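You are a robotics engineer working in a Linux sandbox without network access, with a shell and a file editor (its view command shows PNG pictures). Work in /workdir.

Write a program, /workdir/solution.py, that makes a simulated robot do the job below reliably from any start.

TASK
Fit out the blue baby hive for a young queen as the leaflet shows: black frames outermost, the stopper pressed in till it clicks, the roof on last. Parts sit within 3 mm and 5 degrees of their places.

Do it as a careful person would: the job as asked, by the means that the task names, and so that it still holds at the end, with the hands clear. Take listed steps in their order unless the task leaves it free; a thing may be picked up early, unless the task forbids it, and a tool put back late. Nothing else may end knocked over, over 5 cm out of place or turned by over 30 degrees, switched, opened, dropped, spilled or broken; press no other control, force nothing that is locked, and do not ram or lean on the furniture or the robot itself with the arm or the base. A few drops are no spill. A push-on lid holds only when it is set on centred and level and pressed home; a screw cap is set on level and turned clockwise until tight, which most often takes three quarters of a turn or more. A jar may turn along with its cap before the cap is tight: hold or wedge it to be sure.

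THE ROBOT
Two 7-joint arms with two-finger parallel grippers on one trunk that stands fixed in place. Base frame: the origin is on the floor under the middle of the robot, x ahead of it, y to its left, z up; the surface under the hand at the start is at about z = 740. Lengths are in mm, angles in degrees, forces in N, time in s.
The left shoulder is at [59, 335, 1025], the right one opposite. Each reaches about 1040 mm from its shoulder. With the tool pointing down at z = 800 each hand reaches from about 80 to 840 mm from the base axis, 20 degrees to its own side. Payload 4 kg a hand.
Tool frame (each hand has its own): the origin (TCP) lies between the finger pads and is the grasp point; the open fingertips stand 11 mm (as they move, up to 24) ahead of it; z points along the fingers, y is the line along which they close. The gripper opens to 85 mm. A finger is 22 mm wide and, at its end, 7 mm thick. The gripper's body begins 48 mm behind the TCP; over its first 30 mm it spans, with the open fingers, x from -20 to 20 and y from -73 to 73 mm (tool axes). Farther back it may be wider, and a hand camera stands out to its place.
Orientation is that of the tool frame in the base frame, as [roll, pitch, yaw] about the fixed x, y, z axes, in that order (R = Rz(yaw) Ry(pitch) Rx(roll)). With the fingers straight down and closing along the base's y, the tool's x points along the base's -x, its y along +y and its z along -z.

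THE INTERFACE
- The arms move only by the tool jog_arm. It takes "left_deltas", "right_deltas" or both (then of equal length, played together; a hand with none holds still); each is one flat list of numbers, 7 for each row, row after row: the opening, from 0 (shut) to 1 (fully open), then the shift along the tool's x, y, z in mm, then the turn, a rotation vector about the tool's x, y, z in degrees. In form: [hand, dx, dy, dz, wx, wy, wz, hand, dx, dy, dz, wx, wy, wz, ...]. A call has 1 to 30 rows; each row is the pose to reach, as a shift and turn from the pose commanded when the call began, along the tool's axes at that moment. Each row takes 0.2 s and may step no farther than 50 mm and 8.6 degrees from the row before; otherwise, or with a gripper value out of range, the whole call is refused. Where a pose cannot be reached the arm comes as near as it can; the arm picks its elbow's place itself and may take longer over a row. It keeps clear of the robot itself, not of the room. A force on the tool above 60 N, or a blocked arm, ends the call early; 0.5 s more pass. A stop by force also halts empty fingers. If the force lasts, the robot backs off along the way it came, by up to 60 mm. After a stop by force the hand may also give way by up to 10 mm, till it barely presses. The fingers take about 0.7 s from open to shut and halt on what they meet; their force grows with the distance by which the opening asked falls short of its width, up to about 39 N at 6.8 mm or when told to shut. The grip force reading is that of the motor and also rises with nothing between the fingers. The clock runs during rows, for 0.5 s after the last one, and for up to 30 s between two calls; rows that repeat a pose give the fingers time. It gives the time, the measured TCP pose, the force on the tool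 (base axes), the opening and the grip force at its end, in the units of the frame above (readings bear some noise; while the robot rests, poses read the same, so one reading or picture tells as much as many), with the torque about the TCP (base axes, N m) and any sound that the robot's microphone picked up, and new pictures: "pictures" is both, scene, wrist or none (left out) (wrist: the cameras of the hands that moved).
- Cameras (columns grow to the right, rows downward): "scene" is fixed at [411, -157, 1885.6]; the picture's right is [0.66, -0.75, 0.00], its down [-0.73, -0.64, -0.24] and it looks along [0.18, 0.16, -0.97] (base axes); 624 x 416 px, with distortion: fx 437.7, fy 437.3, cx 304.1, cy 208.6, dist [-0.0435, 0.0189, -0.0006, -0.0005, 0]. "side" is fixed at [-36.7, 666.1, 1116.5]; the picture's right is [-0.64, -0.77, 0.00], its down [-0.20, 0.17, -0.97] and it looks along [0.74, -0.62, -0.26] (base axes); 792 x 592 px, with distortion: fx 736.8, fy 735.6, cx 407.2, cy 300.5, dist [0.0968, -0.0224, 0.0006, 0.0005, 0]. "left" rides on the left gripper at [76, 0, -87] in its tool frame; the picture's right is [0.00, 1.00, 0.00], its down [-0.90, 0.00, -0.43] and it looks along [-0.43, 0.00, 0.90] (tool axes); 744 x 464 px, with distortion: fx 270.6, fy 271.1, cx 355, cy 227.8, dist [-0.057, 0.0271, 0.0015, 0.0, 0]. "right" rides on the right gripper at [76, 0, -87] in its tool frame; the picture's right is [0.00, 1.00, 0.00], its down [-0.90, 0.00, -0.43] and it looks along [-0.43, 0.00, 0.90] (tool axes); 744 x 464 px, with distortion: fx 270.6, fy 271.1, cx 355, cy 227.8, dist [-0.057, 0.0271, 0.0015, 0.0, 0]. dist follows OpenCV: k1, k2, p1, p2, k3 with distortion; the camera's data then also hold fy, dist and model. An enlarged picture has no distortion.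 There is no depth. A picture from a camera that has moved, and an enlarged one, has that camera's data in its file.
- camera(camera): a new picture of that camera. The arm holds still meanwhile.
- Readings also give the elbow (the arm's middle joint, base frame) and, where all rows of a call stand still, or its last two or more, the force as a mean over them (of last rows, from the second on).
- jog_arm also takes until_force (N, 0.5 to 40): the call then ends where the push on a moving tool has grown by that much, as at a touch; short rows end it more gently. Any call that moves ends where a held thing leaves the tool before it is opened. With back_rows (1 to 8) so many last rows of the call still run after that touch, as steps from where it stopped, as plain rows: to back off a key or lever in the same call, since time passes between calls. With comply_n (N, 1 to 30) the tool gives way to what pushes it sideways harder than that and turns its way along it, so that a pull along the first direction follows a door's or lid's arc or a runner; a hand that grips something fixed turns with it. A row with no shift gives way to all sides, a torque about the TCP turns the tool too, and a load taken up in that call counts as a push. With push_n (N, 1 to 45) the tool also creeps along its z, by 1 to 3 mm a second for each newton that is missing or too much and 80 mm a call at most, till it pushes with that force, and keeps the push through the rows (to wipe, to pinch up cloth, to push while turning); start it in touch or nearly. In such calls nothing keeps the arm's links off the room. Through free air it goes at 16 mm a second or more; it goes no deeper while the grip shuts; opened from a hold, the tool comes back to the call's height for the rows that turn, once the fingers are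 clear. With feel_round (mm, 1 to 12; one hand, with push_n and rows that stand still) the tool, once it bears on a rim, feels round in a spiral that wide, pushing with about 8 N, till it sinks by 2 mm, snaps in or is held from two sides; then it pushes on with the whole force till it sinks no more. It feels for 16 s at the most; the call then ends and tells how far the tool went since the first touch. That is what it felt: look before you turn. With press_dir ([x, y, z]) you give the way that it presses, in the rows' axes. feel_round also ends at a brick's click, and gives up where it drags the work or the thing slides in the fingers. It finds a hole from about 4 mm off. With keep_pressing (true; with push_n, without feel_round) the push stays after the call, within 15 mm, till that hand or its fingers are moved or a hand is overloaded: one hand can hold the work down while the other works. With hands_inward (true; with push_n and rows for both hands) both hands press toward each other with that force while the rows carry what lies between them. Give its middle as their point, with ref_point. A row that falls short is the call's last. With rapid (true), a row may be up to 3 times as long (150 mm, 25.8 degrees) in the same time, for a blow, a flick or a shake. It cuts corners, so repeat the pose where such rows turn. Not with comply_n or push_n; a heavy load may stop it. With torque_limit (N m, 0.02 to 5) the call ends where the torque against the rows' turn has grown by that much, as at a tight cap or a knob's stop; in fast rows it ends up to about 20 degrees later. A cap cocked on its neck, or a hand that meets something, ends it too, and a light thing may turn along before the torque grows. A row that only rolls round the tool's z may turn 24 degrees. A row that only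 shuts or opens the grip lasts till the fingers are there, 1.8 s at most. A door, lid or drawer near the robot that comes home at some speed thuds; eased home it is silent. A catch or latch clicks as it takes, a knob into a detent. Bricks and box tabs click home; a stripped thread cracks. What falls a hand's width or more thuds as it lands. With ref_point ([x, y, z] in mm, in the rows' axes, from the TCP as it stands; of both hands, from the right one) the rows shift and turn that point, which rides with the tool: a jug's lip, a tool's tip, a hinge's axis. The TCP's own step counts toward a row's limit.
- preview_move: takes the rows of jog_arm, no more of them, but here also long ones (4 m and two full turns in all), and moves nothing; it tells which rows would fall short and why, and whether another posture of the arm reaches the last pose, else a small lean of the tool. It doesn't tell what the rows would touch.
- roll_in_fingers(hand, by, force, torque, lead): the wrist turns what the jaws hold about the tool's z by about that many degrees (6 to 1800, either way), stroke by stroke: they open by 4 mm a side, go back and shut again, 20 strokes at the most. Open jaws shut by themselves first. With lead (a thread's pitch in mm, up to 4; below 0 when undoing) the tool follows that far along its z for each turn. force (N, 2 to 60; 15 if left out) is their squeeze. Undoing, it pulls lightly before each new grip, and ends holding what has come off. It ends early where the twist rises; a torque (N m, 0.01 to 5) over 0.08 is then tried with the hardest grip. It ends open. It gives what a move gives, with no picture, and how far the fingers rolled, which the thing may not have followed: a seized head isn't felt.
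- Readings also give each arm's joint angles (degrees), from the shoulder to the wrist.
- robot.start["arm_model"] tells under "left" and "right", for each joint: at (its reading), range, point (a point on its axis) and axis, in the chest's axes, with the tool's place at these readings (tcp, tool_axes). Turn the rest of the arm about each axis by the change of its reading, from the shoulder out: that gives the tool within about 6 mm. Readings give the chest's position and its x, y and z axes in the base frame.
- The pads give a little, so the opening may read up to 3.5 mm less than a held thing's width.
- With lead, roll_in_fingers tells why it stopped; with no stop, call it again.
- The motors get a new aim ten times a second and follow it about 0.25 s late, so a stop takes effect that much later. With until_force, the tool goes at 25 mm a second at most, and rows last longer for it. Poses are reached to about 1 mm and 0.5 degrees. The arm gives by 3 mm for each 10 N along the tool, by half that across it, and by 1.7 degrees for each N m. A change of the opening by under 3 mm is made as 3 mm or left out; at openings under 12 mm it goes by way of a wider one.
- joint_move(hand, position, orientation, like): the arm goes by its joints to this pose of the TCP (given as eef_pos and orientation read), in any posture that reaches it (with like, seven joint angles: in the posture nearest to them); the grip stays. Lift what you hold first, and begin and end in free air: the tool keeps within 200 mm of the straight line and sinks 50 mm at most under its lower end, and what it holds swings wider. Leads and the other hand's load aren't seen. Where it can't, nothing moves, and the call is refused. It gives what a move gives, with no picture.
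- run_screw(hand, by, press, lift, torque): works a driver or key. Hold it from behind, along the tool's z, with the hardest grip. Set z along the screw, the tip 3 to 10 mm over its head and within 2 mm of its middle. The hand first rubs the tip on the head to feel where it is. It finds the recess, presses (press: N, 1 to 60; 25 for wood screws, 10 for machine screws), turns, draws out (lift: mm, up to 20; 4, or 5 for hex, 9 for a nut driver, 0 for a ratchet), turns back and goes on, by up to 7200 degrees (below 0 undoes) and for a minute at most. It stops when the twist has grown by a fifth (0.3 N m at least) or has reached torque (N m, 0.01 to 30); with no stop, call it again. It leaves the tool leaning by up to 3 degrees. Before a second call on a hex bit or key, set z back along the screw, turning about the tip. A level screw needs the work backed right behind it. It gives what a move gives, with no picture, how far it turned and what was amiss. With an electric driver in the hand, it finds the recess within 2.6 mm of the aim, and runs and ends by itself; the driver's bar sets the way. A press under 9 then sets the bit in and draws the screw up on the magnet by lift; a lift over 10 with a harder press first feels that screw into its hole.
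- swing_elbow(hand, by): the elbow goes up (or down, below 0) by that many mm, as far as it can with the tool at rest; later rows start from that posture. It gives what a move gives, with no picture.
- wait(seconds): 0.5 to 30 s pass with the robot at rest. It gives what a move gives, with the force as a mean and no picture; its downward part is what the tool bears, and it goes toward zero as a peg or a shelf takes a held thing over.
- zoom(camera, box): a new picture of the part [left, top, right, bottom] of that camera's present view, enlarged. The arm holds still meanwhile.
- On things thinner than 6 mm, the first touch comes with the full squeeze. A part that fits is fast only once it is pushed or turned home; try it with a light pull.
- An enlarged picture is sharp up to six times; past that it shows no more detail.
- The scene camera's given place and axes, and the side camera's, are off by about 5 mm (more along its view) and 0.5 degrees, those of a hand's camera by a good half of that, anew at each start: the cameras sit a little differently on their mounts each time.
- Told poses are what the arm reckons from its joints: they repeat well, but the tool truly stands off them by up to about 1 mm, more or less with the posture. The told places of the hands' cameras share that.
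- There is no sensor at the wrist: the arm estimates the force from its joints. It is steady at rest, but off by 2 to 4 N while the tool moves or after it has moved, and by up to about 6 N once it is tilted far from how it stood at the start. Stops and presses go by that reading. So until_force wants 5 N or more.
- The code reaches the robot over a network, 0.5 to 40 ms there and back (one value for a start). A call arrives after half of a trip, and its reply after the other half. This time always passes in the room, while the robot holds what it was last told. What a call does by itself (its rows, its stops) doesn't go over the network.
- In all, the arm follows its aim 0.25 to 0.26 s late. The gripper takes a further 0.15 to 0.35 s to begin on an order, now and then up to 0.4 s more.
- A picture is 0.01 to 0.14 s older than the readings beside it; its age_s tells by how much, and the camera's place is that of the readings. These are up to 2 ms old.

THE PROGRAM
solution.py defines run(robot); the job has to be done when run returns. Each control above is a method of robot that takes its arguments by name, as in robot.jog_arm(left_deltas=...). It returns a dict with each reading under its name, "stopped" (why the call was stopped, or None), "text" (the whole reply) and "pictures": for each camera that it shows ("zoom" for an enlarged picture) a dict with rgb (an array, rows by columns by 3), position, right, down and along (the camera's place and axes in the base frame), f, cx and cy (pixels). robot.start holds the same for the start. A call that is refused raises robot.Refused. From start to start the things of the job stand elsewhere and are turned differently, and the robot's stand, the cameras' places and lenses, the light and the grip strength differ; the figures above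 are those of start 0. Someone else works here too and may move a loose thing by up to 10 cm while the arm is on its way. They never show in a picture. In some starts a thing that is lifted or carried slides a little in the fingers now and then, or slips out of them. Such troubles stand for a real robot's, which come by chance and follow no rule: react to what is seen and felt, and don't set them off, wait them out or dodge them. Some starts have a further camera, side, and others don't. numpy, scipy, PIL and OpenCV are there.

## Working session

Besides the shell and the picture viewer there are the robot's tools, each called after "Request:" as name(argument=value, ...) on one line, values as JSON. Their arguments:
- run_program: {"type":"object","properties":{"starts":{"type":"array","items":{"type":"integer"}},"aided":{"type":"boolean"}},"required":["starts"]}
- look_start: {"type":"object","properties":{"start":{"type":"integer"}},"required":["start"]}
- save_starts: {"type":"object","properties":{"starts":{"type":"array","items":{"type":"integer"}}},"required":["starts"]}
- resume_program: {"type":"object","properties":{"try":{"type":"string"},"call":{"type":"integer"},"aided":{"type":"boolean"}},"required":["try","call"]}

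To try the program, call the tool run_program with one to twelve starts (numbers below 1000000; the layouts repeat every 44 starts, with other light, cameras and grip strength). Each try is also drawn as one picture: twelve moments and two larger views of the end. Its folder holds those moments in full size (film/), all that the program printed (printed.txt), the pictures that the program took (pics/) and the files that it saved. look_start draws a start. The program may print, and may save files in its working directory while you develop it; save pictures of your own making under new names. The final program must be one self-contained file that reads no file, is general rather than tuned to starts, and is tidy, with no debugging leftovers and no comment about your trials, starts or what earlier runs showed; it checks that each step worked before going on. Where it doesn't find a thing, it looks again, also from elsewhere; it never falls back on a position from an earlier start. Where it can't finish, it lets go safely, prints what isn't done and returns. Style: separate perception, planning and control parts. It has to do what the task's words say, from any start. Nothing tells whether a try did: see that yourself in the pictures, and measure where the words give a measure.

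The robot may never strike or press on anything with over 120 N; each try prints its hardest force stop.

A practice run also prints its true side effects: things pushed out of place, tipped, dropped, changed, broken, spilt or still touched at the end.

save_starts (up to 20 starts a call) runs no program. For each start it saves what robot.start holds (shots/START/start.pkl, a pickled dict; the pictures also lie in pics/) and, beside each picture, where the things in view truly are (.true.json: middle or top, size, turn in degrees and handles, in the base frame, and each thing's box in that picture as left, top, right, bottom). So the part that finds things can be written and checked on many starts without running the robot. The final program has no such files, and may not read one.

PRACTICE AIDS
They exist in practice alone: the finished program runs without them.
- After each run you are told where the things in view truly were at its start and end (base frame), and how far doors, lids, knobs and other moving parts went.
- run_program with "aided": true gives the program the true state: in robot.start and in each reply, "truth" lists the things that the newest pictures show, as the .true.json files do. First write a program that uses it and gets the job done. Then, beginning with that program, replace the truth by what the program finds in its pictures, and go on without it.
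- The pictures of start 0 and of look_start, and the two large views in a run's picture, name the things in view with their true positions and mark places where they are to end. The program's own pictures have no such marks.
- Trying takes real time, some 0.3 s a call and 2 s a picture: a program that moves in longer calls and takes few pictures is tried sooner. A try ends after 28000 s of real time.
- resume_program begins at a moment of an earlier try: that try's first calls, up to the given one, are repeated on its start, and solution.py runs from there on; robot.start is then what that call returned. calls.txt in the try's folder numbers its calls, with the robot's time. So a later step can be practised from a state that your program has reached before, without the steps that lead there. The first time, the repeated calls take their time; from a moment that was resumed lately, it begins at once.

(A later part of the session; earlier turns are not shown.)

Request:
run_program(starts=[0,2,6,13], aided=true)

```text
start 0: the program ran to its end; ended at 2990 s after 1574 calls; force stops 0; side effects: none; picture: runs/020_start0/film.png
truly, at the start (base frame, mm): baby hive middle [741.0, -49.0, 797.0], turned -99.0 degrees; queen excluder middle [592.0, 346.0, 796.0], turned -86.0 degrees; feeder middle [586.0, 415.0, 796.0], turned -86.0 degrees; fondant block middle [643.0, 196.0, 784.0], turned -86.0 degrees; entrance slide middle [630.0, 278.0, 774.0], turned -86.0 degrees; fondant block middle [573.0, 191.0, 784.0], turned -86.0 degrees; vent slide middle [560.0, 272.0, 774.0], turned -86.0 degrees; foundation frame middle [749.0, 365.0, 800.0], turned -86.0 degrees; comb frame middle [745.0, 415.0, 800.0], turned -86.0 degrees; comb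 frame middle [756.0, 265.0, 800.0], turned -86.0 degrees; comb frame middle [760.0, 215.0, 800.0], turned -86.0 degrees; foundation frame middle [752.0, 315.0, 800.0], turned -86.0 degrees; inner cover middle [591.0, -344.0, 759.0], turned -85.0 degrees; hive roof middle [751.0, -354.0, 777.0], turned -85.0 degrees; feed hole stopper middle [605.0, -494.0, 757.0], turned -85.0 degrees; comb board middle [675.0, 309.0, 787.0], turned -86.0 degrees
truly, at the end (base frame, mm): baby hive middle [703.0, -53.0, 797.0], turned -90.0 degrees; queen excluder middle [590.0, 98.0, 742.0], turned -62.0 degrees; feeder middle [715.0, -151.0, 798.0], turned 89.0 degrees; fondant block middle [737.0, 105.0, 750.0], turned 28.0 degrees; entrance slide middle [637.0, 6.0, 779.0], turned -90.0 degrees; fondant block middle [739.0, -150.0, 790.0], turned -91.0 degrees; vent slide middle [638.0, -114.0, 779.0], turned -90.0 degrees; foundation frame middle [714.0, 42.0, 804.0], turned -90.0 degrees; comb frame middle [714.0, -66.0, 804.0], turned 90.0 degrees; comb frame middle [795.0, 121.0, 762.0], turned -129.0 degrees; comb frame middle [713.0, 6.0, 804.0], turned -90.0 degrees; foundation frame middle [715.0, -102.0, 804.0], turned -90.0 degrees; inner cover middle [723.0, -116.0, 866.0], turned -126.0 degrees; hive roof middle [706.0, -307.0, 832.0], turned 97.0 degrees; feed hole stopper middle [605.0, -494.0, 757.0], turned -85.0 degrees; comb board middle [675.0, 309.0, 787.0], turned -86.0 degrees
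 SKIPPING fondant block
! plan None
! c508 the fondant block could not be picked up
! SKIPPING fondant block
! c590 DROP comb frame at [729.  62. 923.]
! located c619 v141 comb frame [795. 120. 761.] lean 89 err 1.4 tilt 88
! plan None
! c619 the comb frame could not be picked up
! SKIPPING comb frame
! c639 DROP comb frame at [730. 174. 922.]
! located c667 v153 comb frame [758. 231. 849.] lean 46 err 0.8 tilt 46
! plan L any w18.0 ax0 cost 10.6
! meet c689 v158 w18.0 ax0
! RECOVERED comb frame
! c791 DROP entrance slide at [629. 209. 907.]
! located c821 v190 entrance slide [591.  70. 759.] lean 89 err 3.4 tilt 90
! plan R any w54.0 ax2 cost 17.4
! meet c843 v195 w12.0 ax0
! RECOVERED entrance slide
! c967 DROP inner cover at [711. -63. 892.]
! located c1062 v259 inner cover [ 828. -138.  750.] lean 1 err 179.4 tilt 0
! plan None
! c1062 the inner cover could not be picked up
! SKIPPING inner cover
! c1083 DROP roof at [ 734. -325.  910.]
! located c1112 v271 roof [ 702. -323.  832.] lean 25 err 2.2 tilt 25
! c1196 the roof does not go into its place
! located c1230 v305 roof [ 692. -306.  833.] lean 25 err 1.6 tilt 25
! c1314 the roof does not go into its place
! located c1352 v339 roof [ 696. -305.  833.] lean 25 err 2.1 tilt 25
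! c1436 the roof does not go into its place
! located c1474 v373 roof [ 701. -305.  832.] lean 25 err 1.5 tilt 25
! c1558 the roof does not go into its place
! c1568 the roof does not sit in its place
! SKIPPING roof
Done: the hive is fitted out.

start 2: the program ran to its end; ended at 3291 s after 1893 calls; force stops 1, the hardest at 62 N; side effects: none; picture: runs/020_start2/film.png
truly, at the start (base frame, mm): baby hive middle [681.0, -47.0, 797.0], turned -99.0 degrees; queen excluder middle [594.0, 328.0, 796.0], turned -89.0 degrees; feeder middle [594.0, 396.0, 796.0], turned -89.0 degrees; fondant block middle [636.0, 175.0, 784.0], turned -89.0 degrees; entrance slide middle [628.0, 257.0, 774.0], turned -89.0 degrees; fondant block middle [566.0, 174.0, 784.0], turned -89.0 degrees; vent slide middle [558.0, 256.0, 774.0], turned -89.0 degrees; foundation frame middle [752.0, 336.0, 800.0], turned -89.0 degrees; comb frame middle [752.0, 386.0, 800.0], turned -89.0 degrees; comb frame middle [753.0, 236.0, 800.0], turned -89.0 degrees; comb frame middle [754.0, 186.0, 800.0], turned -89.0 degrees; foundation frame middle [753.0, 286.0, 800.0], turned -89.0 degrees; inner cover middle [617.0, -350.0, 759.0], turned -99.0 degrees; hive roof middle [769.0, -400.0, 777.0], turned -99.0 degrees; feed hole stopper middle [592.0, -499.0, 757.0], turned -99.0 degrees; roof board middle [700.0, -389.0, 744.0], turned -99.0 degrees
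truly, at the end (base frame, mm): baby hive middle [680.0, -46.0, 797.0], turned -99.0 degrees; queen excluder middle [680.0, -122.0, 798.0], turned -99.0 degrees; feeder middle [676.0, -144.0, 798.0], turned -98.0 degrees; fondant block middle [710.0, -11.0, 760.0], turned -3.0 degrees; entrance slide middle [624.0, 23.0, 779.0], turned -99.0 degrees; fondant block middle [699.0, -146.0, 790.0], turned -99.0 degrees; vent slide middle [606.0, -95.0, 779.0], turned -99.0 degrees; foundation frame middle [706.0, 45.0, 804.0], turned -99.0 degrees; comb frame middle [742.0, 380.0, 782.0], turned 164.0 degrees; comb frame middle [689.0, -61.0, 804.0], turned -99.0 degrees; comb frame middle [754.0, 186.0, 800.0], turned -89.0 degrees; foundation frame middle [684.0, -96.0, 804.0], turned -99.0 degrees; inner cover middle [691.0, -48.0, 858.0], turned -99.0 degrees; hive roof middle [691.0, -48.0, 872.0], turned -99.0 degrees; feed hole stopper middle [677.0, -141.0, 857.0], turned -104.0 degrees; comb board middle [676.0, 285.0, 787.0], turned -89.0 degrees
the fingers
! c721 the comb frame does not sit in its place
! SKIPPING comb frame
! c800 the comb frame does not go into its place
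! located c833 v236 comb frame [756. 235. 802.] lean 3 err 1.2 tilt 2
! c906 the comb frame does not go into its place
! located c939 v268 comb frame [757. 235. 802.] lean 3 err 0.8 tilt 2
! c1012 the comb frame does not go into its place
! located c1045 v300 comb frame [755. 236. 800.] lean 0 err 1.4 tilt 0
! c1118 the comb frame does not go into its place
! located c1151 v332 comb frame [757. 236. 800.] lean 1 err 1.5 tilt 0
! c1224 the comb frame does not go into its place
! c1230 the comb frame does not sit in its place
! SKIPPING comb frame
! c1253 DROP comb frame at [736. 259. 924.]
! located c1281 v368 comb frame [756. 237. 802.] lean 1 err 0.9 tilt 2
! RECOVERED comb frame
! c1328 DROP black frame at [685. -94. 922.]
! located c1359 v389 black frame [684. -97. 804.] lean 0 err 0.6 tilt 0
! RECOVERED black frame
! c1383 DROP entrance slide at [628. 228. 907.]
! located c1541 v444 entrance slide [687. 228. 760.] lean 90 err 1.0 tilt 90
! plan R any w12.0 ax0 cost 12.5
! c1567 the entrance slide could not be passed to the other hand
! located c1601 v457 entrance slide [615. 158. 754.] lean 56 err 1.6 tilt 60
! plan R any w40.0 ax0 cost 18.0
! meet c1628 v462 w12.0 ax0
! RECOVERED entrance slide
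! c1818 DROP roof at [691. -48. 923.]
! located c1848 v519 roof [692. -54. 878.] lean 3 err 0.9 tilt 3
! RECOVERED roof
Done: the hive is fitted out.

start 6: the program ran to its end; ended at 2567 s after 1310 calls; force stops 0; side effects: hive fondant0 was dropped, not set down; hive frame0 was dropped, not set down; hive feeder was dropped, not set down; picture: runs/020_start6/film.png
truly, at the start (base frame, mm): baby hive middle [767.0, -4.0, 797.0], turned -90.0 degrees; queen excluder middle [604.0, 339.0, 796.0], turned -87.0 degrees; feeder middle [601.0, 407.0, 796.0], turned -87.0 degrees; fondant block middle [651.0, 187.0, 784.0], turned -87.0 degrees; entrance slide middle [640.0, 269.0, 774.0], turned -87.0 degrees; fondant block middle [581.0, 184.0, 784.0], turned -87.0 degrees; vent slide middle [571.0, 266.0, 774.0], turned -87.0 degrees; foundation frame middle [761.0, 353.0, 800.0], turned -87.0 degrees; comb frame middle [759.0, 403.0, 800.0], turned -87.0 degrees; comb frame middle [766.0, 253.0, 800.0], turned -87.0 degrees; comb frame middle [769.0, 203.0, 800.0], turned -87.0 degrees; foundation frame middle [764.0, 303.0, 800.0], turned -87.0 degrees; inner cover middle [602.0, -302.0, 759.0], turned -94.0 degrees; hive roof middle [758.0, -338.0, 777.0], turned -94.0 degrees; feed hole stopper middle [592.0, -453.0, 757.0], turned -94.0 degrees; comb board middle [686.0, 299.0, 787.0], turned -87.0 degrees
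truly, at the end (base frame, mm): baby hive middle [730.0, -4.0, 797.0], turned -86.0 degrees; queen excluder middle [746.0, -77.0, 798.0], turned -86.0 degrees; feeder middle [747.0, -97.0, 798.0], turned -87.0 degrees; fondant block middle [723.0, -97.0, 790.0], turned -87.0 degrees; entrance slide middle [660.0, 51.0, 779.0], turned -86.0 degrees; fondant block middle [768.0, -95.0, 790.0], turned -87.0 degrees; vent slide middle [569.0, 216.0, 753.0], turned -79.0 degrees; foundation frame middle [743.0, -52.0, 804.0], turned -86.0 degrees; comb frame middle [742.0, -16.0, 804.0], turned -87.0 degrees; comb frame middle [737.0, 56.0, 804.0], turned -86.0 degrees; comb frame middle [740.0, 20.0, 804.0], turned -86.0 degrees; foundation frame middle [735.0, 92.0, 804.0], turned -86.0 degrees; inner cover middle [742.0, -3.0, 858.0], turned -86.0 degrees; hive roof middle [741.0, -2.0, 872.0], turned -86.0 degrees; feed hole stopper middle [747.0, -96.0, 857.0], turned -87.0 degrees; comb board middle [686.0, 299.0, 787.0], turned -87.0 degrees
 R any w35.0 ax1 cost 10.0
! c410 the fondant block could not be picked up
! SKIPPING fondant block
! c433 DROP black frame at [759. 274. 923.]
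! located c461 v116 black frame [763. 288. 803.] lean 0 err 1.4 tilt 0
! plan L any w18.0 ax0 cost 19.3
! meet c475 v119 w18.0 ax0
! meet c499 v122 w18.0 ax0
! RECOVERED black frame
! c560 DROP comb frame at [763. 239. 923.]
! located c588 v143 comb frame [766. 254. 800.] lean 0 err 0.8 tilt 0
! RECOVERED comb frame
! c696 DROP black frame at [743. -51. 924.]
! located c727 v182 black frame [742. -52. 805.] lean 0 err 1.1 tilt 0
! RECOVERED black frame
! stock again c743 left
! located c782 v200 entrance slide [638. 224. 752.] lean 58 err 1.5 tilt 60
! plan L any w40.0 ax0 cost 25.3
! meet c802 v205 w12.0 ax0
! stock again c866 left
! stock again c875 left
! stock again c884 left
! stock again c893 left
! stock again c902 left
! stock again c911 left
! stock again c920 left
! c926 the vent slide could not be picked up
! SKIPPING vent slide
! c950 DROP inner cover at [ 672. -154.  892.]
! located c978 v255 inner cover [ 641. -234.  779.] lean 19 err 1.5 tilt 19
! RECOVERED inner cover
! c1033 DROP stopper at [ 592. -454.  903.]
! located c1064 v278 stopper [ 724. -578.  744.] lean 1 err 5.1 tilt 180
! inspect False stopper None
! located c1158 v306 stopper [741. -88. 861.] lean 178 err 1.5 tilt 180
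! plan R any w32.0 ax1 cost 30.8
! meet c1180 v311 w18.0 ax2
! meet c1204 v314 w32.0 ax0
! RECOVERED stopper
Done: the hive is fitted out.

start 13: the program ran to its end; ended at 1489 s after 861 calls; force stops 0; side effects: none; picture: runs/020_start13/film.png
truly, at the start (base frame, mm): baby hive middle [670.0, -22.0, 797.0], turned -61.0 degrees; queen excluder middle [599.0, 336.0, 796.0], turned -90.0 degrees; feeder middle [599.0, 404.0, 796.0], turned -90.0 degrees; fondant block middle [638.0, 182.0, 784.0], turned -90.0 degrees; entrance slide middle [632.0, 264.0, 774.0], turned -90.0 degrees; fondant block middle [568.0, 182.0, 784.0], turned -90.0 degrees; vent slide middle [562.0, 264.0, 774.0], turned -90.0 degrees; foundation frame middle [757.0, 342.0, 800.0], turned -90.0 degrees; comb frame middle [757.0, 392.0, 800.0], turned -90.0 degrees; comb frame middle [757.0, 242.0, 800.0], turned -90.0 degrees; comb frame middle [756.0, 192.0, 800.0], turned -90.0 degrees; foundation frame middle [757.0, 292.0, 800.0], turned -90.0 degrees; inner cover middle [596.0, -323.0, 759.0], turned -87.0 degrees; hive roof middle [755.0, -339.0, 777.0], turned -87.0 degrees; feed hole stopper middle [605.0, -474.0, 757.0], turned -87.0 degrees
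truly, at the end (base frame, mm): baby hive middle [647.0, -22.0, 797.0], turned -64.0 degrees; queen excluder middle [689.0, -84.0, 798.0], turned -64.0 degrees; feeder middle [700.0, -108.0, 798.0], turned -65.0 degrees; fondant block middle [680.0, -117.0, 790.0], turned -67.0 degrees; entrance slide middle [562.0, 3.0, 779.0], turned -64.0 degrees; fondant block middle [719.0, -100.0, 790.0], turned -65.0 degrees; vent slide middle [613.0, -104.0, 779.0], turned -64.0 degrees; foundation frame middle [615.0, 68.0, 804.0], turned -64.0 degrees; comb frame middle [647.0, 4.0, 804.0], turned -64.0 degrees; comb frame middle [631.0, 36.0, 804.0], turned -64.0 degrees; comb frame middle [662.0, -29.0, 804.0], turned 116.0 degrees; foundation frame middle [679.0, -61.0, 804.0], turned -64.0 degrees; inner cover middle [657.0, -16.0, 858.0], turned -64.0 degrees; hive roof middle [658.0, -17.0, 872.0], turned -64.0 degrees; feed hole stopper middle [698.0, -101.0, 857.0], turned -94.0 degrees; comb board middle [679.0, 292.0, 787.0], turned -90.0 degrees
! c220 DROP black frame at [752. 334. 923.]
! located c249 v71 black frame [757. 342. 800.] lean 0 err 0.5 tilt 0
! RECOVERED black frame
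! c298 DROP comb frame at [741. 216. 924.]
! located c327 v92 comb frame [754. 231. 803.] lean 10 err 0.6 tilt 8
! RECOVERED comb frame
! c415 DROP comb frame at [691.  42. 923.]
! located c445 v124 comb frame [750.  82. 787.] lean 83 err 1.1 tilt 83
! plan R any w18.0 ax0 cost 10.4
! meet c467 v129 w18.0 ax0
! RECOVERED comb frame
! c660 DROP inner cover at [653. -38. 891.]
! located c688 v193 inner cover [643. -85. 866.] lean 0 err 1.7 tilt 0
! RECOVERED inner cover
! c781 DROP roof at [ 739. -316.  924.]
! located c810 v226 roof [ 750. -332.  776.] lean 0 err 1.6 tilt 0
! RECOVERED roof
Done: the hive is fitted out.
```

```bash
cd /workdir; for s in 0 2 6 13; do echo "=== $s"; grep '^!\|cpu [0-9.]*$' runs/020_start$s/log.txt | grep -v ' plan .* own\|^c.* plan ' | head -48 | cut -c1-140; tail -1 runs/020_start$s/log.txt; done
```

```text
=== 0
! c77 DROP queen excluder at [645. 138. 928.]
! located c106 v29 queen excluder [591.  97. 744.] lean 89 err 1.7 tilt 90
! plan None
! c106 the queen excluder could not be picked up
! SKIPPING queen excluder
! c128 DROP feeder at [ 715. -149.  928.]
! located c157 v41 feeder [ 711. -142.  844.] lean 140 err 26.5 tilt 41
! plan R any w30.0 ax0 cost 8.2
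! meet c179 v46 w6.0 ax1
! meet c199 v48 w6.0 ax1
! meet c219 v50 w6.0 ax1
! meet c239 v52 w6.0 ax1
! meet c259 v54 w6.0 ax1
! c279 the feeder could not be passed to the other hand
! located c316 v64 feeder [713. -36. 797.] lean 0 err 1.4 tilt 0
! RECOVERED feeder
! stock again c365 left
! c386 DROP fondant block at [671. 101. 916.]
! located c415 v91 fondant block [576. 221. 770.] lean 111 err 1.6 tilt 69
! plan R any w35.0 ax1 cost 3.0
! meet c444 v96 w21.0 ax0
! inspect True fondant block [-0.21 -2.29  6.51 -3.16 -2.87 -0.6 ]
! plan None
! c497 the fondant block could not be picked up
! SKIPPING fondant block
! plan None
! c508 the fondant block could not be picked up
! SKIPPING fondant block
! c590 DROP comb frame at [729.  62. 923.]
! located c619 v141 comb frame [795. 120. 761.] lean 89 err 1.4 tilt 88
! plan None
! c619 the comb frame could not be picked up
! SKIPPING comb frame
! c639 DROP comb frame at [730. 174. 922.]
! located c667 v153 comb frame [758. 231. 849.] lean 46 err 0.8 tilt 46
! plan L any w18.0 ax0 cost 10.6
! meet c689 v158 w18.0 ax0
! RECOVERED comb frame
! c791 DROP entrance slide at [629. 209. 907.]
! located c821 v190 entrance slide [591.  70. 759.] lean 89 err 3.4 tilt 90
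! plan R any w54.0 ax2 cost 17.4
! meet c843 v195 w12.0 ax0
! RECOVERED entrance slide
! c967 DROP inner cover at [711. -63. 892.]
! located c1062 v259 inner cover [ 828. -138.  750.] lean 1 err 179.4 tilt 0
! plan None
! c1062 the inner cover could not be picked up
! SKIPPING inner cover
c1574 v399 cpu 375.823768639
=== 2
! c133 DROP fondant block at [ 702. -150.  916.]
! located c161 v46 fondant block [ 707. -163.  863.] lean 119 err 0.7 tilt 61
! RECOVERED fondant block
! c236 DROP fondant block at [647. -25. 917.]
! located c265 v73 fondant block [711. -10. 761.] lean 90 err 1.3 tilt 90
! plan None
! c265 the fondant block could not be picked up
! SKIPPING fondant block
! c285 DROP black frame at [735. 219. 923.]
! located c313 v85 black frame [754. 254. 849.] lean 45 err 1.2 tilt 46
! RECOVERED black frame
! c424 the comb frame does not go into its place
! located c459 v128 comb frame [757. 234. 801.] lean 3 err 1.0 tilt 2
! c469 the comb frame slipped out of the fingers
! located c495 v138 comb frame [756. 234. 802.] lean 3 err 0.5 tilt 2
! c568 the comb frame does not go into its place
! located c601 v170 comb frame [756. 235. 802.] lean 2 err 1.3 tilt 2
! c674 the comb frame does not go into its place
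! located c707 v202 comb frame [756. 235. 802.] lean 2 err 1.0 tilt 2
! c720 the comb frame slipped out of the fingers
! c721 the comb frame does not sit in its place
! SKIPPING comb frame
! c800 the comb frame does not go into its place
! located c833 v236 comb frame [756. 235. 802.] lean 3 err 1.2 tilt 2
! c906 the comb frame does not go into its place
! located c939 v268 comb frame [757. 235. 802.] lean 3 err 0.8 tilt 2
! c1012 the comb frame does not go into its place
! located c1045 v300 comb frame [755. 236. 800.] lean 0 err 1.4 tilt 0
! c1118 the comb frame does not go into its place
! located c1151 v332 comb frame [757. 236. 800.] lean 1 err 1.5 tilt 0
! c1224 the comb frame does not go into its place
! c1230 the comb frame does not sit in its place
! SKIPPING comb frame
! c1253 DROP comb frame at [736. 259. 924.]
! located c1281 v368 comb frame [756. 237. 802.] lean 1 err 0.9 tilt 2
! RECOVERED comb frame
! c1328 DROP black frame at [685. -94. 922.]
! located c1359 v389 black frame [684. -97. 804.] lean 0 err 0.6 tilt 0
! RECOVERED black frame
! c1383 DROP entrance slide at [628. 228. 907.]
! located c1541 v444 entrance slide [687. 228. 760.] lean 90 err 1.0 tilt 90
! plan R any w12.0 ax0 cost 12.5
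! c1567 the entrance slide could not be passed to the other hand
! located c1601 v457 entrance slide [615. 158. 754.] lean 56 err 1.6 tilt 60
! plan R any w40.0 ax0 cost 18.0
! meet c1628 v462 w12.0 ax0
! RECOVERED entrance slide
! c1818 DROP roof at [691. -48. 923.]
c1893 v530 cpu 466.057073606
=== 6
! c109 DROP feeder at [639. 273. 928.]
! located c137 v38 feeder [615. 286. 788.] lean 64 err 1.0 tilt 65
! RECOVERED feeder
! c245 DROP fondant block at [ 720. -102.  917.]
! located c273 v76 fondant block [971. -93. 778.] lean 31 err 204.6 tilt 0
! plan R any w35.0 ax1 cost 4.3
! plan R any w35.0 ax1 cost 4.8
! plan R any w35.0 ax1 cost 10.5
! plan R any w35.0 ax1 cost 5.6
! plan R any w35.0 ax1 cost 4.3
! plan R any w35.0 ax1 cost 10.0
! plan R any w35.0 ax1 cost 10.0
! c410 the fondant block could not be picked up
! SKIPPING fondant block
! c433 DROP black frame at [759. 274. 923.]
! located c461 v116 black frame [763. 288. 803.] lean 0 err 1.4 tilt 0
! plan L any w18.0 ax0 cost 19.3
! meet c475 v119 w18.0 ax0
! meet c499 v122 w18.0 ax0
! RECOVERED black frame
! c560 DROP comb frame at [763. 239. 923.]
! located c588 v143 comb frame [766. 254. 800.] lean 0 err 0.8 tilt 0
! RECOVERED comb frame
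! c696 DROP black frame at [743. -51. 924.]
! located c727 v182 black frame [742. -52. 805.] lean 0 err 1.1 tilt 0
! RECOVERED black frame
! stock again c743 left
! located c782 v200 entrance slide [638. 224. 752.] lean 58 err 1.5 tilt 60
! plan L any w40.0 ax0 cost 25.3
! meet c802 v205 w12.0 ax0
! stock again c866 left
! stock again c875 left
! stock again c884 left
! stock again c893 left
! stock again c902 left
! stock again c911 left
! stock again c920 left
! c926 the vent slide could not be picked up
! SKIPPING vent slide
! c950 DROP inner cover at [ 672. -154.  892.]
! located c978 v255 inner cover [ 641. -234.  779.] lean 19 err 1.5 tilt 19
! RECOVERED inner cover
! c1033 DROP stopper at [ 592. -454.  903.]
! located c1064 v278 stopper [ 724. -578.  744.] lean 1 err 5.1 tilt 180
! inspect False stopper None
! located c1158 v306 stopper [741. -88. 861.] lean 178 err 1.5 tilt 180
! plan R any w32.0 ax1 cost 30.8
! meet c1180 v311 w18.0 ax2
c1310 v337 cpu 383.473467699
=== 13
! c220 DROP black frame at [752. 334. 923.]
! located c249 v71 black frame [757. 342. 800.] lean 0 err 0.5 tilt 0
! RECOVERED black frame
! c298 DROP comb frame at [741. 216. 924.]
! located c327 v92 comb frame [754. 231. 803.] lean 10 err 0.6 tilt 8
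! RECOVERED comb frame
! c415 DROP comb frame at [691.  42. 923.]
! located c445 v124 comb frame [750.  82. 787.] lean 83 err 1.1 tilt 83
! plan R any w18.0 ax0 cost 10.4
! meet c467 v129 w18.0 ax0
! RECOVERED comb frame
! c660 DROP inner cover at [653. -38. 891.]
! located c688 v193 inner cover [643. -85. 866.] lean 0 err 1.7 tilt 0
! RECOVERED inner cover
! c781 DROP roof at [ 739. -316.  924.]
! located c810 v226 roof [ 750. -332.  776.] lean 0 err 1.6 tilt 0
! RECOVERED roof
c861 v239 cpu 185.61867066800002
c861 v239 cpu 185.61867066800002
```

```bash
cd /workdir; ls; wc -l src/*.py dev/*.py; ls runs | tail -30
```

```text
dev
m.png
pics
runs
shots
solution.py
src
src_v1
start0
    86 src/a_geom.py
   142 src/b_shape.py
   211 src/c_kit.py
   373 src/d_vision.py
   178 src/e_hunt.py
   149 src/f_scene.py
   266 src/g_plan.py
   158 src/h_pick.py
   226 src/i_control.py
   515 src/j_job.py
    72 dev/base.py
    11 dev/build.py
    23 dev/col.py
    17 dev/colours.py
    13 dev/colplot.py
    12 dev/colstat.py
   132 dev/core.py
    18 dev/crop.py
     1 dev/dp.py
    20 dev/drop.py
    16 dev/f1.py
    11 dev/f2.py
    17 dev/f3.py
    19 dev/f4.py
    15 dev/f5.py
    32 dev/f6.py
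     5 dev/g1.py
    14 dev/g2.py
    14 dev/goon.py
    28 dev/h1.py
    46 dev/hooks.py
    10 dev/k1.py
    18 dev/kin.py
    14 dev/lay.py
    11 dev/lm.py
    32 dev/models.py
    14 dev/mont.py
     7 dev/multi.py
    20 dev/off.py
     6 dev/ov.py
    29 dev/p1.py
    13 dev/p2.py
    32 dev/pfit.py
    21 dev/reach.py
    25 dev/rect.py
    19 dev/resume.py
    18 dev/show.py
    26 dev/survey.py
    25 dev/t1.py
    17 dev/t2.py
    19 dev/t3.py
     7 dev/t4.py
    11 dev/t5.py
     6 dev/t6.py
     6 dev/t7.py
     9 dev/t8.py
     4 dev/t9.py
    62 dev/trace.py
    15 dev/x1.py
    27 dev/x2.py
  3363 total
008_start9
009_start1
010_start1
011_start1
011_start3
012_start1
013_start1
014_start1
015_start1
015_start3
015_start4
016_start1
017_start1
018_start0
018_start10
018_start11
018_start13
018_start15
018_start16
018_start2
018_start5
018_start6
018_start7
018_start8
018_start9
019_start0
020_start0
020_start13
020_start2
020_start6
```

```bash
cd /workdir; cat src/a_geom.py src/b_shape.py src/c_kit.py
```

```text
"""Fits out the baby hive in the order of its leaflet.

Every part is found and measured by fitting its shape to the pictures of the
hand cameras. One hand works while the other watches from the side.
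"""
from collections import defaultdict
from dataclasses import dataclass, replace
from functools import lru_cache
from itertools import product

import cv2
import numpy as np
from scipy.ndimage import gaussian_filter
from scipy.optimize import least_squares
from scipy.spatial import ConvexHull
from scipy.spatial.transform import Rotation

# ======================================================================
# Geometry (mm and degrees; poses are 4 x 4 matrices)
# ======================================================================

UP = np.array([0.0, 0.0, 1.0])


def pose(rotation=None, position=(0.0, 0.0, 0.0)):
    matrix = np.eye(4)
    if rotation is not None:
        matrix[:3, :3] = rotation
    matrix[:3, 3] = position
    return matrix


def shift(x=0.0, y=0.0, z=0.0):
    return pose(None, (x, y, z))


def turn(axis, degrees):
    return pose(Rotation.from_euler(axis, degrees, degrees=True).as_matrix())


def upright(x, y, z, yaw):
    return shift(x, y, z) @ turn("z", yaw)


def inv(matrix):
    return pose(matrix[:3, :3].T, -matrix[:3, :3].T @ matrix[:3, 3])


def nearest_rotation(matrix):
    left, _, right = np.linalg.svd(matrix)
    return left @ right


def apply(matrix, points):
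    return np.asarray(points, float) @ matrix[:3, :3].T + matrix[:3, 3]


def from_twist(twist):
    """Pose from a shift and a rotation vector."""
    return pose(Rotation.from_rotvec(twist[3:], degrees=True).as_matrix(), twist[:3])


def to_twist(matrix):
    return np.r_[matrix[:3, 3], Rotation.from_matrix(matrix[:3, :3]).as_rotvec(degrees=True)]


def gap(first, second):
    """Distance and angle between two poses."""
    twist = to_twist(inv(first) @ second)
    return np.linalg.norm(twist[:3]), np.linalg.norm(twist[3:])


def yaw_of(matrix):
    return np.degrees(np.arctan2(matrix[1, 0], matrix[0, 0]))


def lean_of(matrix):
    return np.degrees(np.arccos(np.clip(matrix[2, 2], -1.0, 1.0)))


def wrap(degrees, period=360.0):
    return (degrees + period / 2) % period - period / 2


def unit(vectors):
    return vectors / np.maximum(np.linalg.norm(vectors, axis=-1, keepdims=True), 1e-9)


# ======================================================================
# Shapes: unions of convex solids
# ======================================================================

@dataclass
class Solid:
    corners: np.ndarray
    colour: str = ""


def block(xs, ys, zs, colour="", bevel=0.0):
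    """A box, with all its edges bevelled on request."""
    corners = np.array(list(product(xs, ys, zs)), float)
    if bevel:
        inward = np.sign(corners.mean(0) - corners) * bevel
        corners = np.concatenate([corners + inward * (1 - axis) for axis in np.eye(3)])
    return Solid(corners, colour)


def stack(levels, colour=""):
    """The hull of level rectangles, each given as (xs, ys, z)."""
    corners = [(x, y, z) for xs, ys, z in levels for x in xs for y in ys]
    return Solid(np.array(corners, float), colour)


def ring(radius, z, x=0.0, sides=32):
    angles = np.arange(sides) * 2 * np.pi / sides
    return np.c_[x + radius * np.cos(angles), radius * np.sin(angles), np.full(sides, z)]


def turned(profile, colour=""):
    """A round solid from pairs of radius and height."""
    return Solid(np.concatenate([ring(radius, z) for radius, z in profile]), colour)


def both(half):
    return (-half, half)


def mirrored(side, *values):
    return tuple(side * value for value in values)


class Shape:
    """Solids, with points sampled along their edges and on their faces."""

    def __init__(self, solids, lines=(), spacing=3.0):
        self.solids = solids
        self.hulls = [ConvexHull(solid.corners) for solid in solids]
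        planes = [np.unique(hull.equations.round(5), axis=0) for hull in self.hulls]
        self.first_plane = np.cumsum([0] + [len(group) for group in planes[:-1]])
        self.planes = np.concatenate(planes).astype(np.float32)
        self.corners = np.concatenate([solid.corners for solid in solids])
        self.low, self.high = self.corners.min(0), self.corners.max(0)
        self.centre = (self.low + self.high) / 2
        self.radius = np.linalg.norm(self.high - self.centre)
        self.box = np.array(list(product(*zip(self.low, self.high))))
        self.spacing = spacing
        self._sample_edges(lines)
        self._sample_faces()

    def distance(self, points):
        """Distance of points from the shape: negative inside, too small off corners."""
        heights = np.asarray(points, np.float32) @ self.planes[:, :3].T + self.planes[:, 3]
        return np.maximum.reduceat(heights, self.first_plane, axis=1).min(1)

    def hides(self, points, eye, skin=0.15):
        """Which of the points the shape hides from the eye."""
        return self.front(points, eye, skin) > 0

    def front(self, points, eye, skin=0.15):
        """How far along the way from each point to the eye the shape ends; 0 if it isn't on it."""
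        rays = eye - points
        share = np.clip(((self.centre - points) * rays).sum(1) / (rays * rays).sum(1), 0, 1)
        near = np.linalg.norm(points + share[:, None] * rays - self.centre, axis=1) < self.radius
        fronts = np.zeros(len(points))
        if near.any():
            normals, offsets = self.planes[:, :3], self.planes[:, 3] + np.float32(skin)
            start = points[near].astype(np.float32) @ normals.T + offsets
            end = normals @ eye.astype(np.float32) + offsets
            with np.errstate(divide="ignore", invalid="ignore"):
                crossing = start / (start - end)
            enter = np.where(start > 0, np.where(end > 0, 2, crossing), 0)
            leave = np.where((end > 0) & (start <= 0), crossing, 1)
            enter = np.maximum.reduceat(enter, self.first_plane, axis=1)
            leave = np.minimum.reduceat(leave, self.first_plane, axis=1)
            fronts[near] = np.where(enter < leave, leave, 0).max(1)
        return fronts

    def _along(self, first, second):
        count = max(1, round(np.linalg.norm(second - first) / self.spacing))
        return first + ((np.arange(count) + 0.5) / count)[:, None] * (second - first)

    def _sample_edges(self, lines):
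        rows, colours = [], []
        for solid, hull in zip(self.solids, self.hulls):
            for face, neighbours in enumerate(hull.neighbors):
                for corner, other in enumerate(neighbours):
                    normals = hull.equations[[face, other], :3]
                    if other < face or normals[0] @ normals[1] > 0.9995:
                        continue
                    first, second = solid.corners[np.delete(hull.simplices[face], corner)]
                    for point in self._along(first, second):
                        rows.append((point, unit(second - first), *normals))
                        colours.append(solid.colour)
        points, _, first, second = np.array(rows).transpose(1, 0, 2)
        cosine = (first * second).sum(1, keepdims=True)
        into_first, into_second = unit(cosine * first - second), unit(cosine * second - first)
        first_covered, second_covered, buried = (
            self.distance(points + 0.3 * way) < 0
            for way in (first + into_first, second + into_second, first + second))
        convex = ~(first_covered | second_covered | buried)
        concave = buried & (first_covered ^ second_covered)
        kept = np.flatnonzero(convex | concave)
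        rows, colours = [rows[i] for i in kept], [colours[i] for i in kept]
        concave = list(concave[kept])
        for line in lines:
            for first, second in zip(line[:-1], line[1:]):
                for point in self._along(first, second):
                    rows.append((point, unit(second - first), UP, UP))
                    colours.append("")
                    concave.append(True)
        self.edge, self.tangent, self.first, self.second = np.array(rows).transpose(1, 0, 2)
        self.edge_colour, self.concave = np.array(colours), np.array(concave)
        self.drawn = np.arange(len(rows)) >= len(kept)
        self.sharp = (self.first * self.second).sum(1) < 0.85

    def _sample_faces(self, count=400):
        triangles = np.concatenate([s.corners[h.simplices] for s, h in zip(self.solids, self.hulls)])
        normals = np.concatenate([hull.equations[:, :3] for hull in self.hulls])
        colours = np.repeat([s.colour for s in self.solids], [len(h.simplices) for h in self.hulls])
        sides = triangles[:, 1:] - triangles[:, :1]
        areas = np.linalg.norm(np.cross(sides[:, 0], sides[:, 1]), axis=1)
        random = np.random.default_rng(0)
        picks = random.choice(len(areas), count, p=areas / areas.sum())
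        points = (random.dirichlet(np.ones(3), count)[:, :, None] * triangles[picks]).sum(1)
        free = self.distance(points + 0.3 * normals[picks]) > 0
        self.face, self.face_colour = points[free], colours[picks][free]
        self.face_normal = normals[picks][free]
        self.core = self.face - 1.5 * self.face_normal


# ======================================================================
# The kit and the gripper. Each part's origin is the middle of its foot;
# the hive's x runs to the right along its front wall, its y to the back.
# ======================================================================

TABLE_Z = 740.0
BOARD_THICKNESS = 8.0
RIM_Z = 115.0
NOTCH_X = (-95.0, -59.0, -23.0, 13.0, 49.0)
GUIDE_X = 59.0
FEED_HOLE_X = 94.0
RACK_X = (-100.0, -50.0, 0.0, 50.0, 100.0)
RACK_Y = 78.0


def hive_shape():
    solids = [block(both(116), both(53), (0, 10))]
    gaps = [-116.0] + [x + half for x in NOTCH_X for half in both(9.7)] + [65.0]
    posts = ((65.0, 71.7), (76.7, 83.5))
    for side in (-1, 1):
        rail = mirrored(side, 46, 53)
        solids += [block(both(126), mirrored(side, 53, 63), (0, RIM_Z), "blue"),
                   block(mirrored(side, 116, 126), both(53), (0, RIM_Z), "blue"),
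                   block((-116, 65), rail, (83, 96.2)),
                   block((83.5, 116), mirrored(side, 45, 53), (10, 60))]
        teeth = [(xs, 96.2, 103) for xs in zip(gaps[::2], gaps[1::2])]
        for (left, right), foot, top in teeth + [(xs, 10, 104) for xs in posts]:
            solids.append(stack([((left, right), rail, foot), ((left, right), rail, 99),
                                 ((left + 2, right - 2), rail, top)]))
    for x in both(GUIDE_X):
        solids.append(block((x - 27, x + 27), (-71.6, -63), (0, 12)))
        for side in (-1, 1):
            solids += [block((x + side * 21, x + side * 27), (-71.6, -63), (12, 41.5)),
                       block((x + side * 16, x + side * 21), (-71.6, -68), (12, 39.5))]
    solids.append(block((-GUIDE_X - 27, -GUIDE_X + 27), (-85, -71.6), (0, 11), "yellow"))
    return Shape(solids, spacing=4.0)


def comb_board_shape():
    solids = [block(both(140), both(145), (0, BOARD_THICKNESS), "black", bevel=1.5)]
    for side in (-1, 1):
        rail = (RACK_Y + side * 46, RACK_Y + side * 54)
        solids.append(block(both(130), rail, (81, 93.5), "wood"))
        solids += [block(mirrored(end, 122, 130), rail, (8, 81), "wood") for end in (-1, 1)]
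        solids.append(block((-45 + side * 2.5, -45 + side * 8.5), (-120, -40), (8, 28), "wood"))
        solids += [block((5, 51), (y + side * 2.5, y + side * 8.5), (8, 26), "wood")
                   for y in (-34, -104)]
    return Shape(solids, spacing=4.0)


def frame_shape(colour, sheet):
    foot = [(both(6), both(40), 0), (both(9), both(43), 2.2), (both(9), both(43), 7.5)]
    return Shape([block(both(9), both(52), (74.4, 85), colour),
                  block(both(9), (-43, -36), (7.5, 74.4), colour),
                  block(both(9), (36, 43), (7.5, 74.4), colour),
                  stack(foot, colour),
                  block(both(sheet), both(36), (7.5, 74.4))])


def excluder_shape():
    foot = [(both(1.5), both(48), 0), (both(2), both(52), 4), (both(2), both(52), 12)]
    solids = [stack(foot), block(both(2), both(52), (80, 96), "white"),
              block(both(2), both(52), (12, 80))]
    window = ((-40, 12), (-40, 80), (40, 80), (40, 12), (-40, 12))
    return Shape(solids, lines=[np.array([(x, y, z) for y, z in window], float) for x in both(2)])


def feeder_shape():
    solids = [block(both(12), both(41), (0, 3), "green"),
              block(both(12), both(3), (3, 70), "green"),
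              block(both(11.2), both(3), (70, 96), "green", bevel=0.6)]
    for side in (-1, 1):
        solids += [block(mirrored(side, 12, 15), both(44), (0, 70), "green"),
                   block(both(12), mirrored(side, 41, 44), (0, 70), "green")]
    return Shape(solids, spacing=2.5)


def fondant_shape():
    inner, outer = (both(9), both(16)), (both(10.5), both(17.5))
    levels = [(*inner, 0), (*outer, 1.5), (*outer, 70.5), (*inner, 72)]
    return Shape([stack(levels, "cream")], spacing=2.0)


def slide_shape(colour):
    plate = [(both(16), both(1.5), 0), (both(20), both(2), 4.5), (both(20), both(2), 54)]
    return Shape([stack(plate, colour), block(both(6), (-24, -1), (42, 54), colour, bevel=1.0)],
                 spacing=1.5)


def cover_shape():
    hole = ring(11.8, 6, FEED_HOLE_X)
    return Shape([block(both(115), both(52), (0, 6), "wood"),
                  turned([(8, 6), (8, 20.5), (6.5, 22)], "brown")],
                 lines=[np.r_[hole, hole[:1]]])


def roof_shape():
    solids = [block(both(136), both(73), (34, 40), "grey"),
              block(both(50), both(9), (39, 58), "brown", bevel=1.8)]
    for side in (-1, 1):
        solids += [block(both(135.6), mirrored(side, 64.6, 72.6), (0, 34), "grey"),
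                   block(mirrored(side, 127.6, 135.6), both(64.6), (0, 34), "grey")]
    return Shape(solids, spacing=4.0)


HIVE = hive_shape()
COMB_BOARD = comb_board_shape()
EXCLUDER = excluder_shape()
FEEDER = feeder_shape()
FONDANT = fondant_shape()
COMB_FRAME = frame_shape("wood", 6.3)
BLACK_FRAME = frame_shape("black", 1.0)
ENTRANCE_SLIDE = slide_shape("yellow")
VENT_SLIDE = slide_shape("red")
COVER = cover_shape()
STOPPER = Shape([turned([(10.5, 0), (11.6, 1.2), (11.6, 6)], "orange"),
                 turned([(16, 6), (16, 16.5), (14.5, 18)], "orange")], spacing=2.0)
ROOF = roof_shape()

RACK = [(x, RACK_Y, 18.0) for x in RACK_X]
SLIDE_SLOTS = [(28.0, y, BOARD_THICKNESS) for y in (-34.0, -104.0)]
HOLDERS = {COMB_FRAME: RACK, BLACK_FRAME: RACK, EXCLUDER: [(-45.0, -80.0, BOARD_THICKNESS)],
           ENTRANCE_SLIDE: SLIDE_SLOTS, VENT_SLIDE: SLIDE_SLOTS}


def finger_reach(width):
    """How far the fingertips stand ahead of the TCP at an opening."""
    return 24.0 - 13.0 * (max(width - 10.0, 0.0) / 75.0) ** 2


@lru_cache(maxsize=None)
def gripper_shape(width):
    """The gripper and the wrist behind it, in the tool frame."""
    pad, tip = width / 2, finger_reach(width)
    solids = [turned([(38, -72), (45, -150), (45, -330)]),
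              block((60, 100), both(22), (-135, -104)),
              block((-55, -20), both(32), (-124, -87))]
    for side in (-1, 1):
        solids += [
            block(both(11), mirrored(side, pad, pad + 7), (tip - 37.5, tip)),
            block(both(7.5), mirrored(side, pad + 7, pad + 13.5), (tip - 40, tip - 6)),
            stack([(both(19.5), mirrored(side, pad + 1, pad + 14), tip - 38),
                   (both(19.5), mirrored(side, 5, 20), -78)]),
            stack([(both(14), mirrored(side, pad + 14, pad + 30), tip - 43),
                   (both(14), mirrored(side, pad + 14, pad + 34), tip - 51),
                   (both(14), mirrored(side, 40, 66 + width / 12), -60),
                   (both(14), mirrored(side, 25, 66 + width / 12), -80)])]
    return Shape(solids)


@dataclass(eq=False)
class Thing:
    """A shape at a pose. It looks the same when turned about its z by the symmetry."""
    name: str
    shape: Shape
    pose: np.ndarray = None
    symmetry: float = 360.0
    reversible: bool = False

    def points(self, local):
        return apply(self.pose, local)

    def middle(self):
        return self.points(self.shape.centre)

    def box(self, margin=0.0):
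        return self.points(self.shape.box + margin * np.sign(self.shape.box - self.shape.centre))

    def at(self, new_pose):
        return replace(self, pose=new_pose)

    def twins(self):
        """The moves within its own frame that leave it looking the same."""
        turns = [turn("z", angle) for angle in np.arange(0, 360, max(self.symmetry, 20))]
        flip = shift(z=self.shape.high[2]) @ turn("x", 180)
        return turns + [flip @ each for each in turns if self.reversible]

    def face(self, yaw):
        """Of its poses that look the same, takes the one nearest to a yaw."""
        rest = wrap(yaw - yaw_of(self.pose))
        self.pose = self.pose @ turn("z", rest - wrap(rest, self.symmetry))


def depth_of_points(points, shape, margin=25.0):
    """The least distance of points from a shape, up to the margin."""
    near = points[((points > shape.low - margin) & (points < shape.high + margin)).all(1)]
    return min(margin, shape.distance(near).min()) if len(near) else margin


def clearance(thing, others):
    """The least distance between a thing and others; negative where they overlap."""
    least = 25.0
    for other in others:
        if other is not thing:
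            into_other = inv(other.pose) @ thing.pose
            least = min(least, depth_of_points(apply(into_other, thing.shape.edge), other.shape),
                        depth_of_points(apply(inv(into_other), other.shape.edge), thing.shape))
    return least


def overlaps(thing, others):
    """Whether a good part of a thing lies within another one."""
    core = thing.points(thing.shape.core)
    return any((other.shape.distance(apply(inv(other.pose), core)) < 0).mean() > 0.2
               for other in others)


def lowest(thing):
    return thing.points(thing.shape.corners)[:, 2].min()
```

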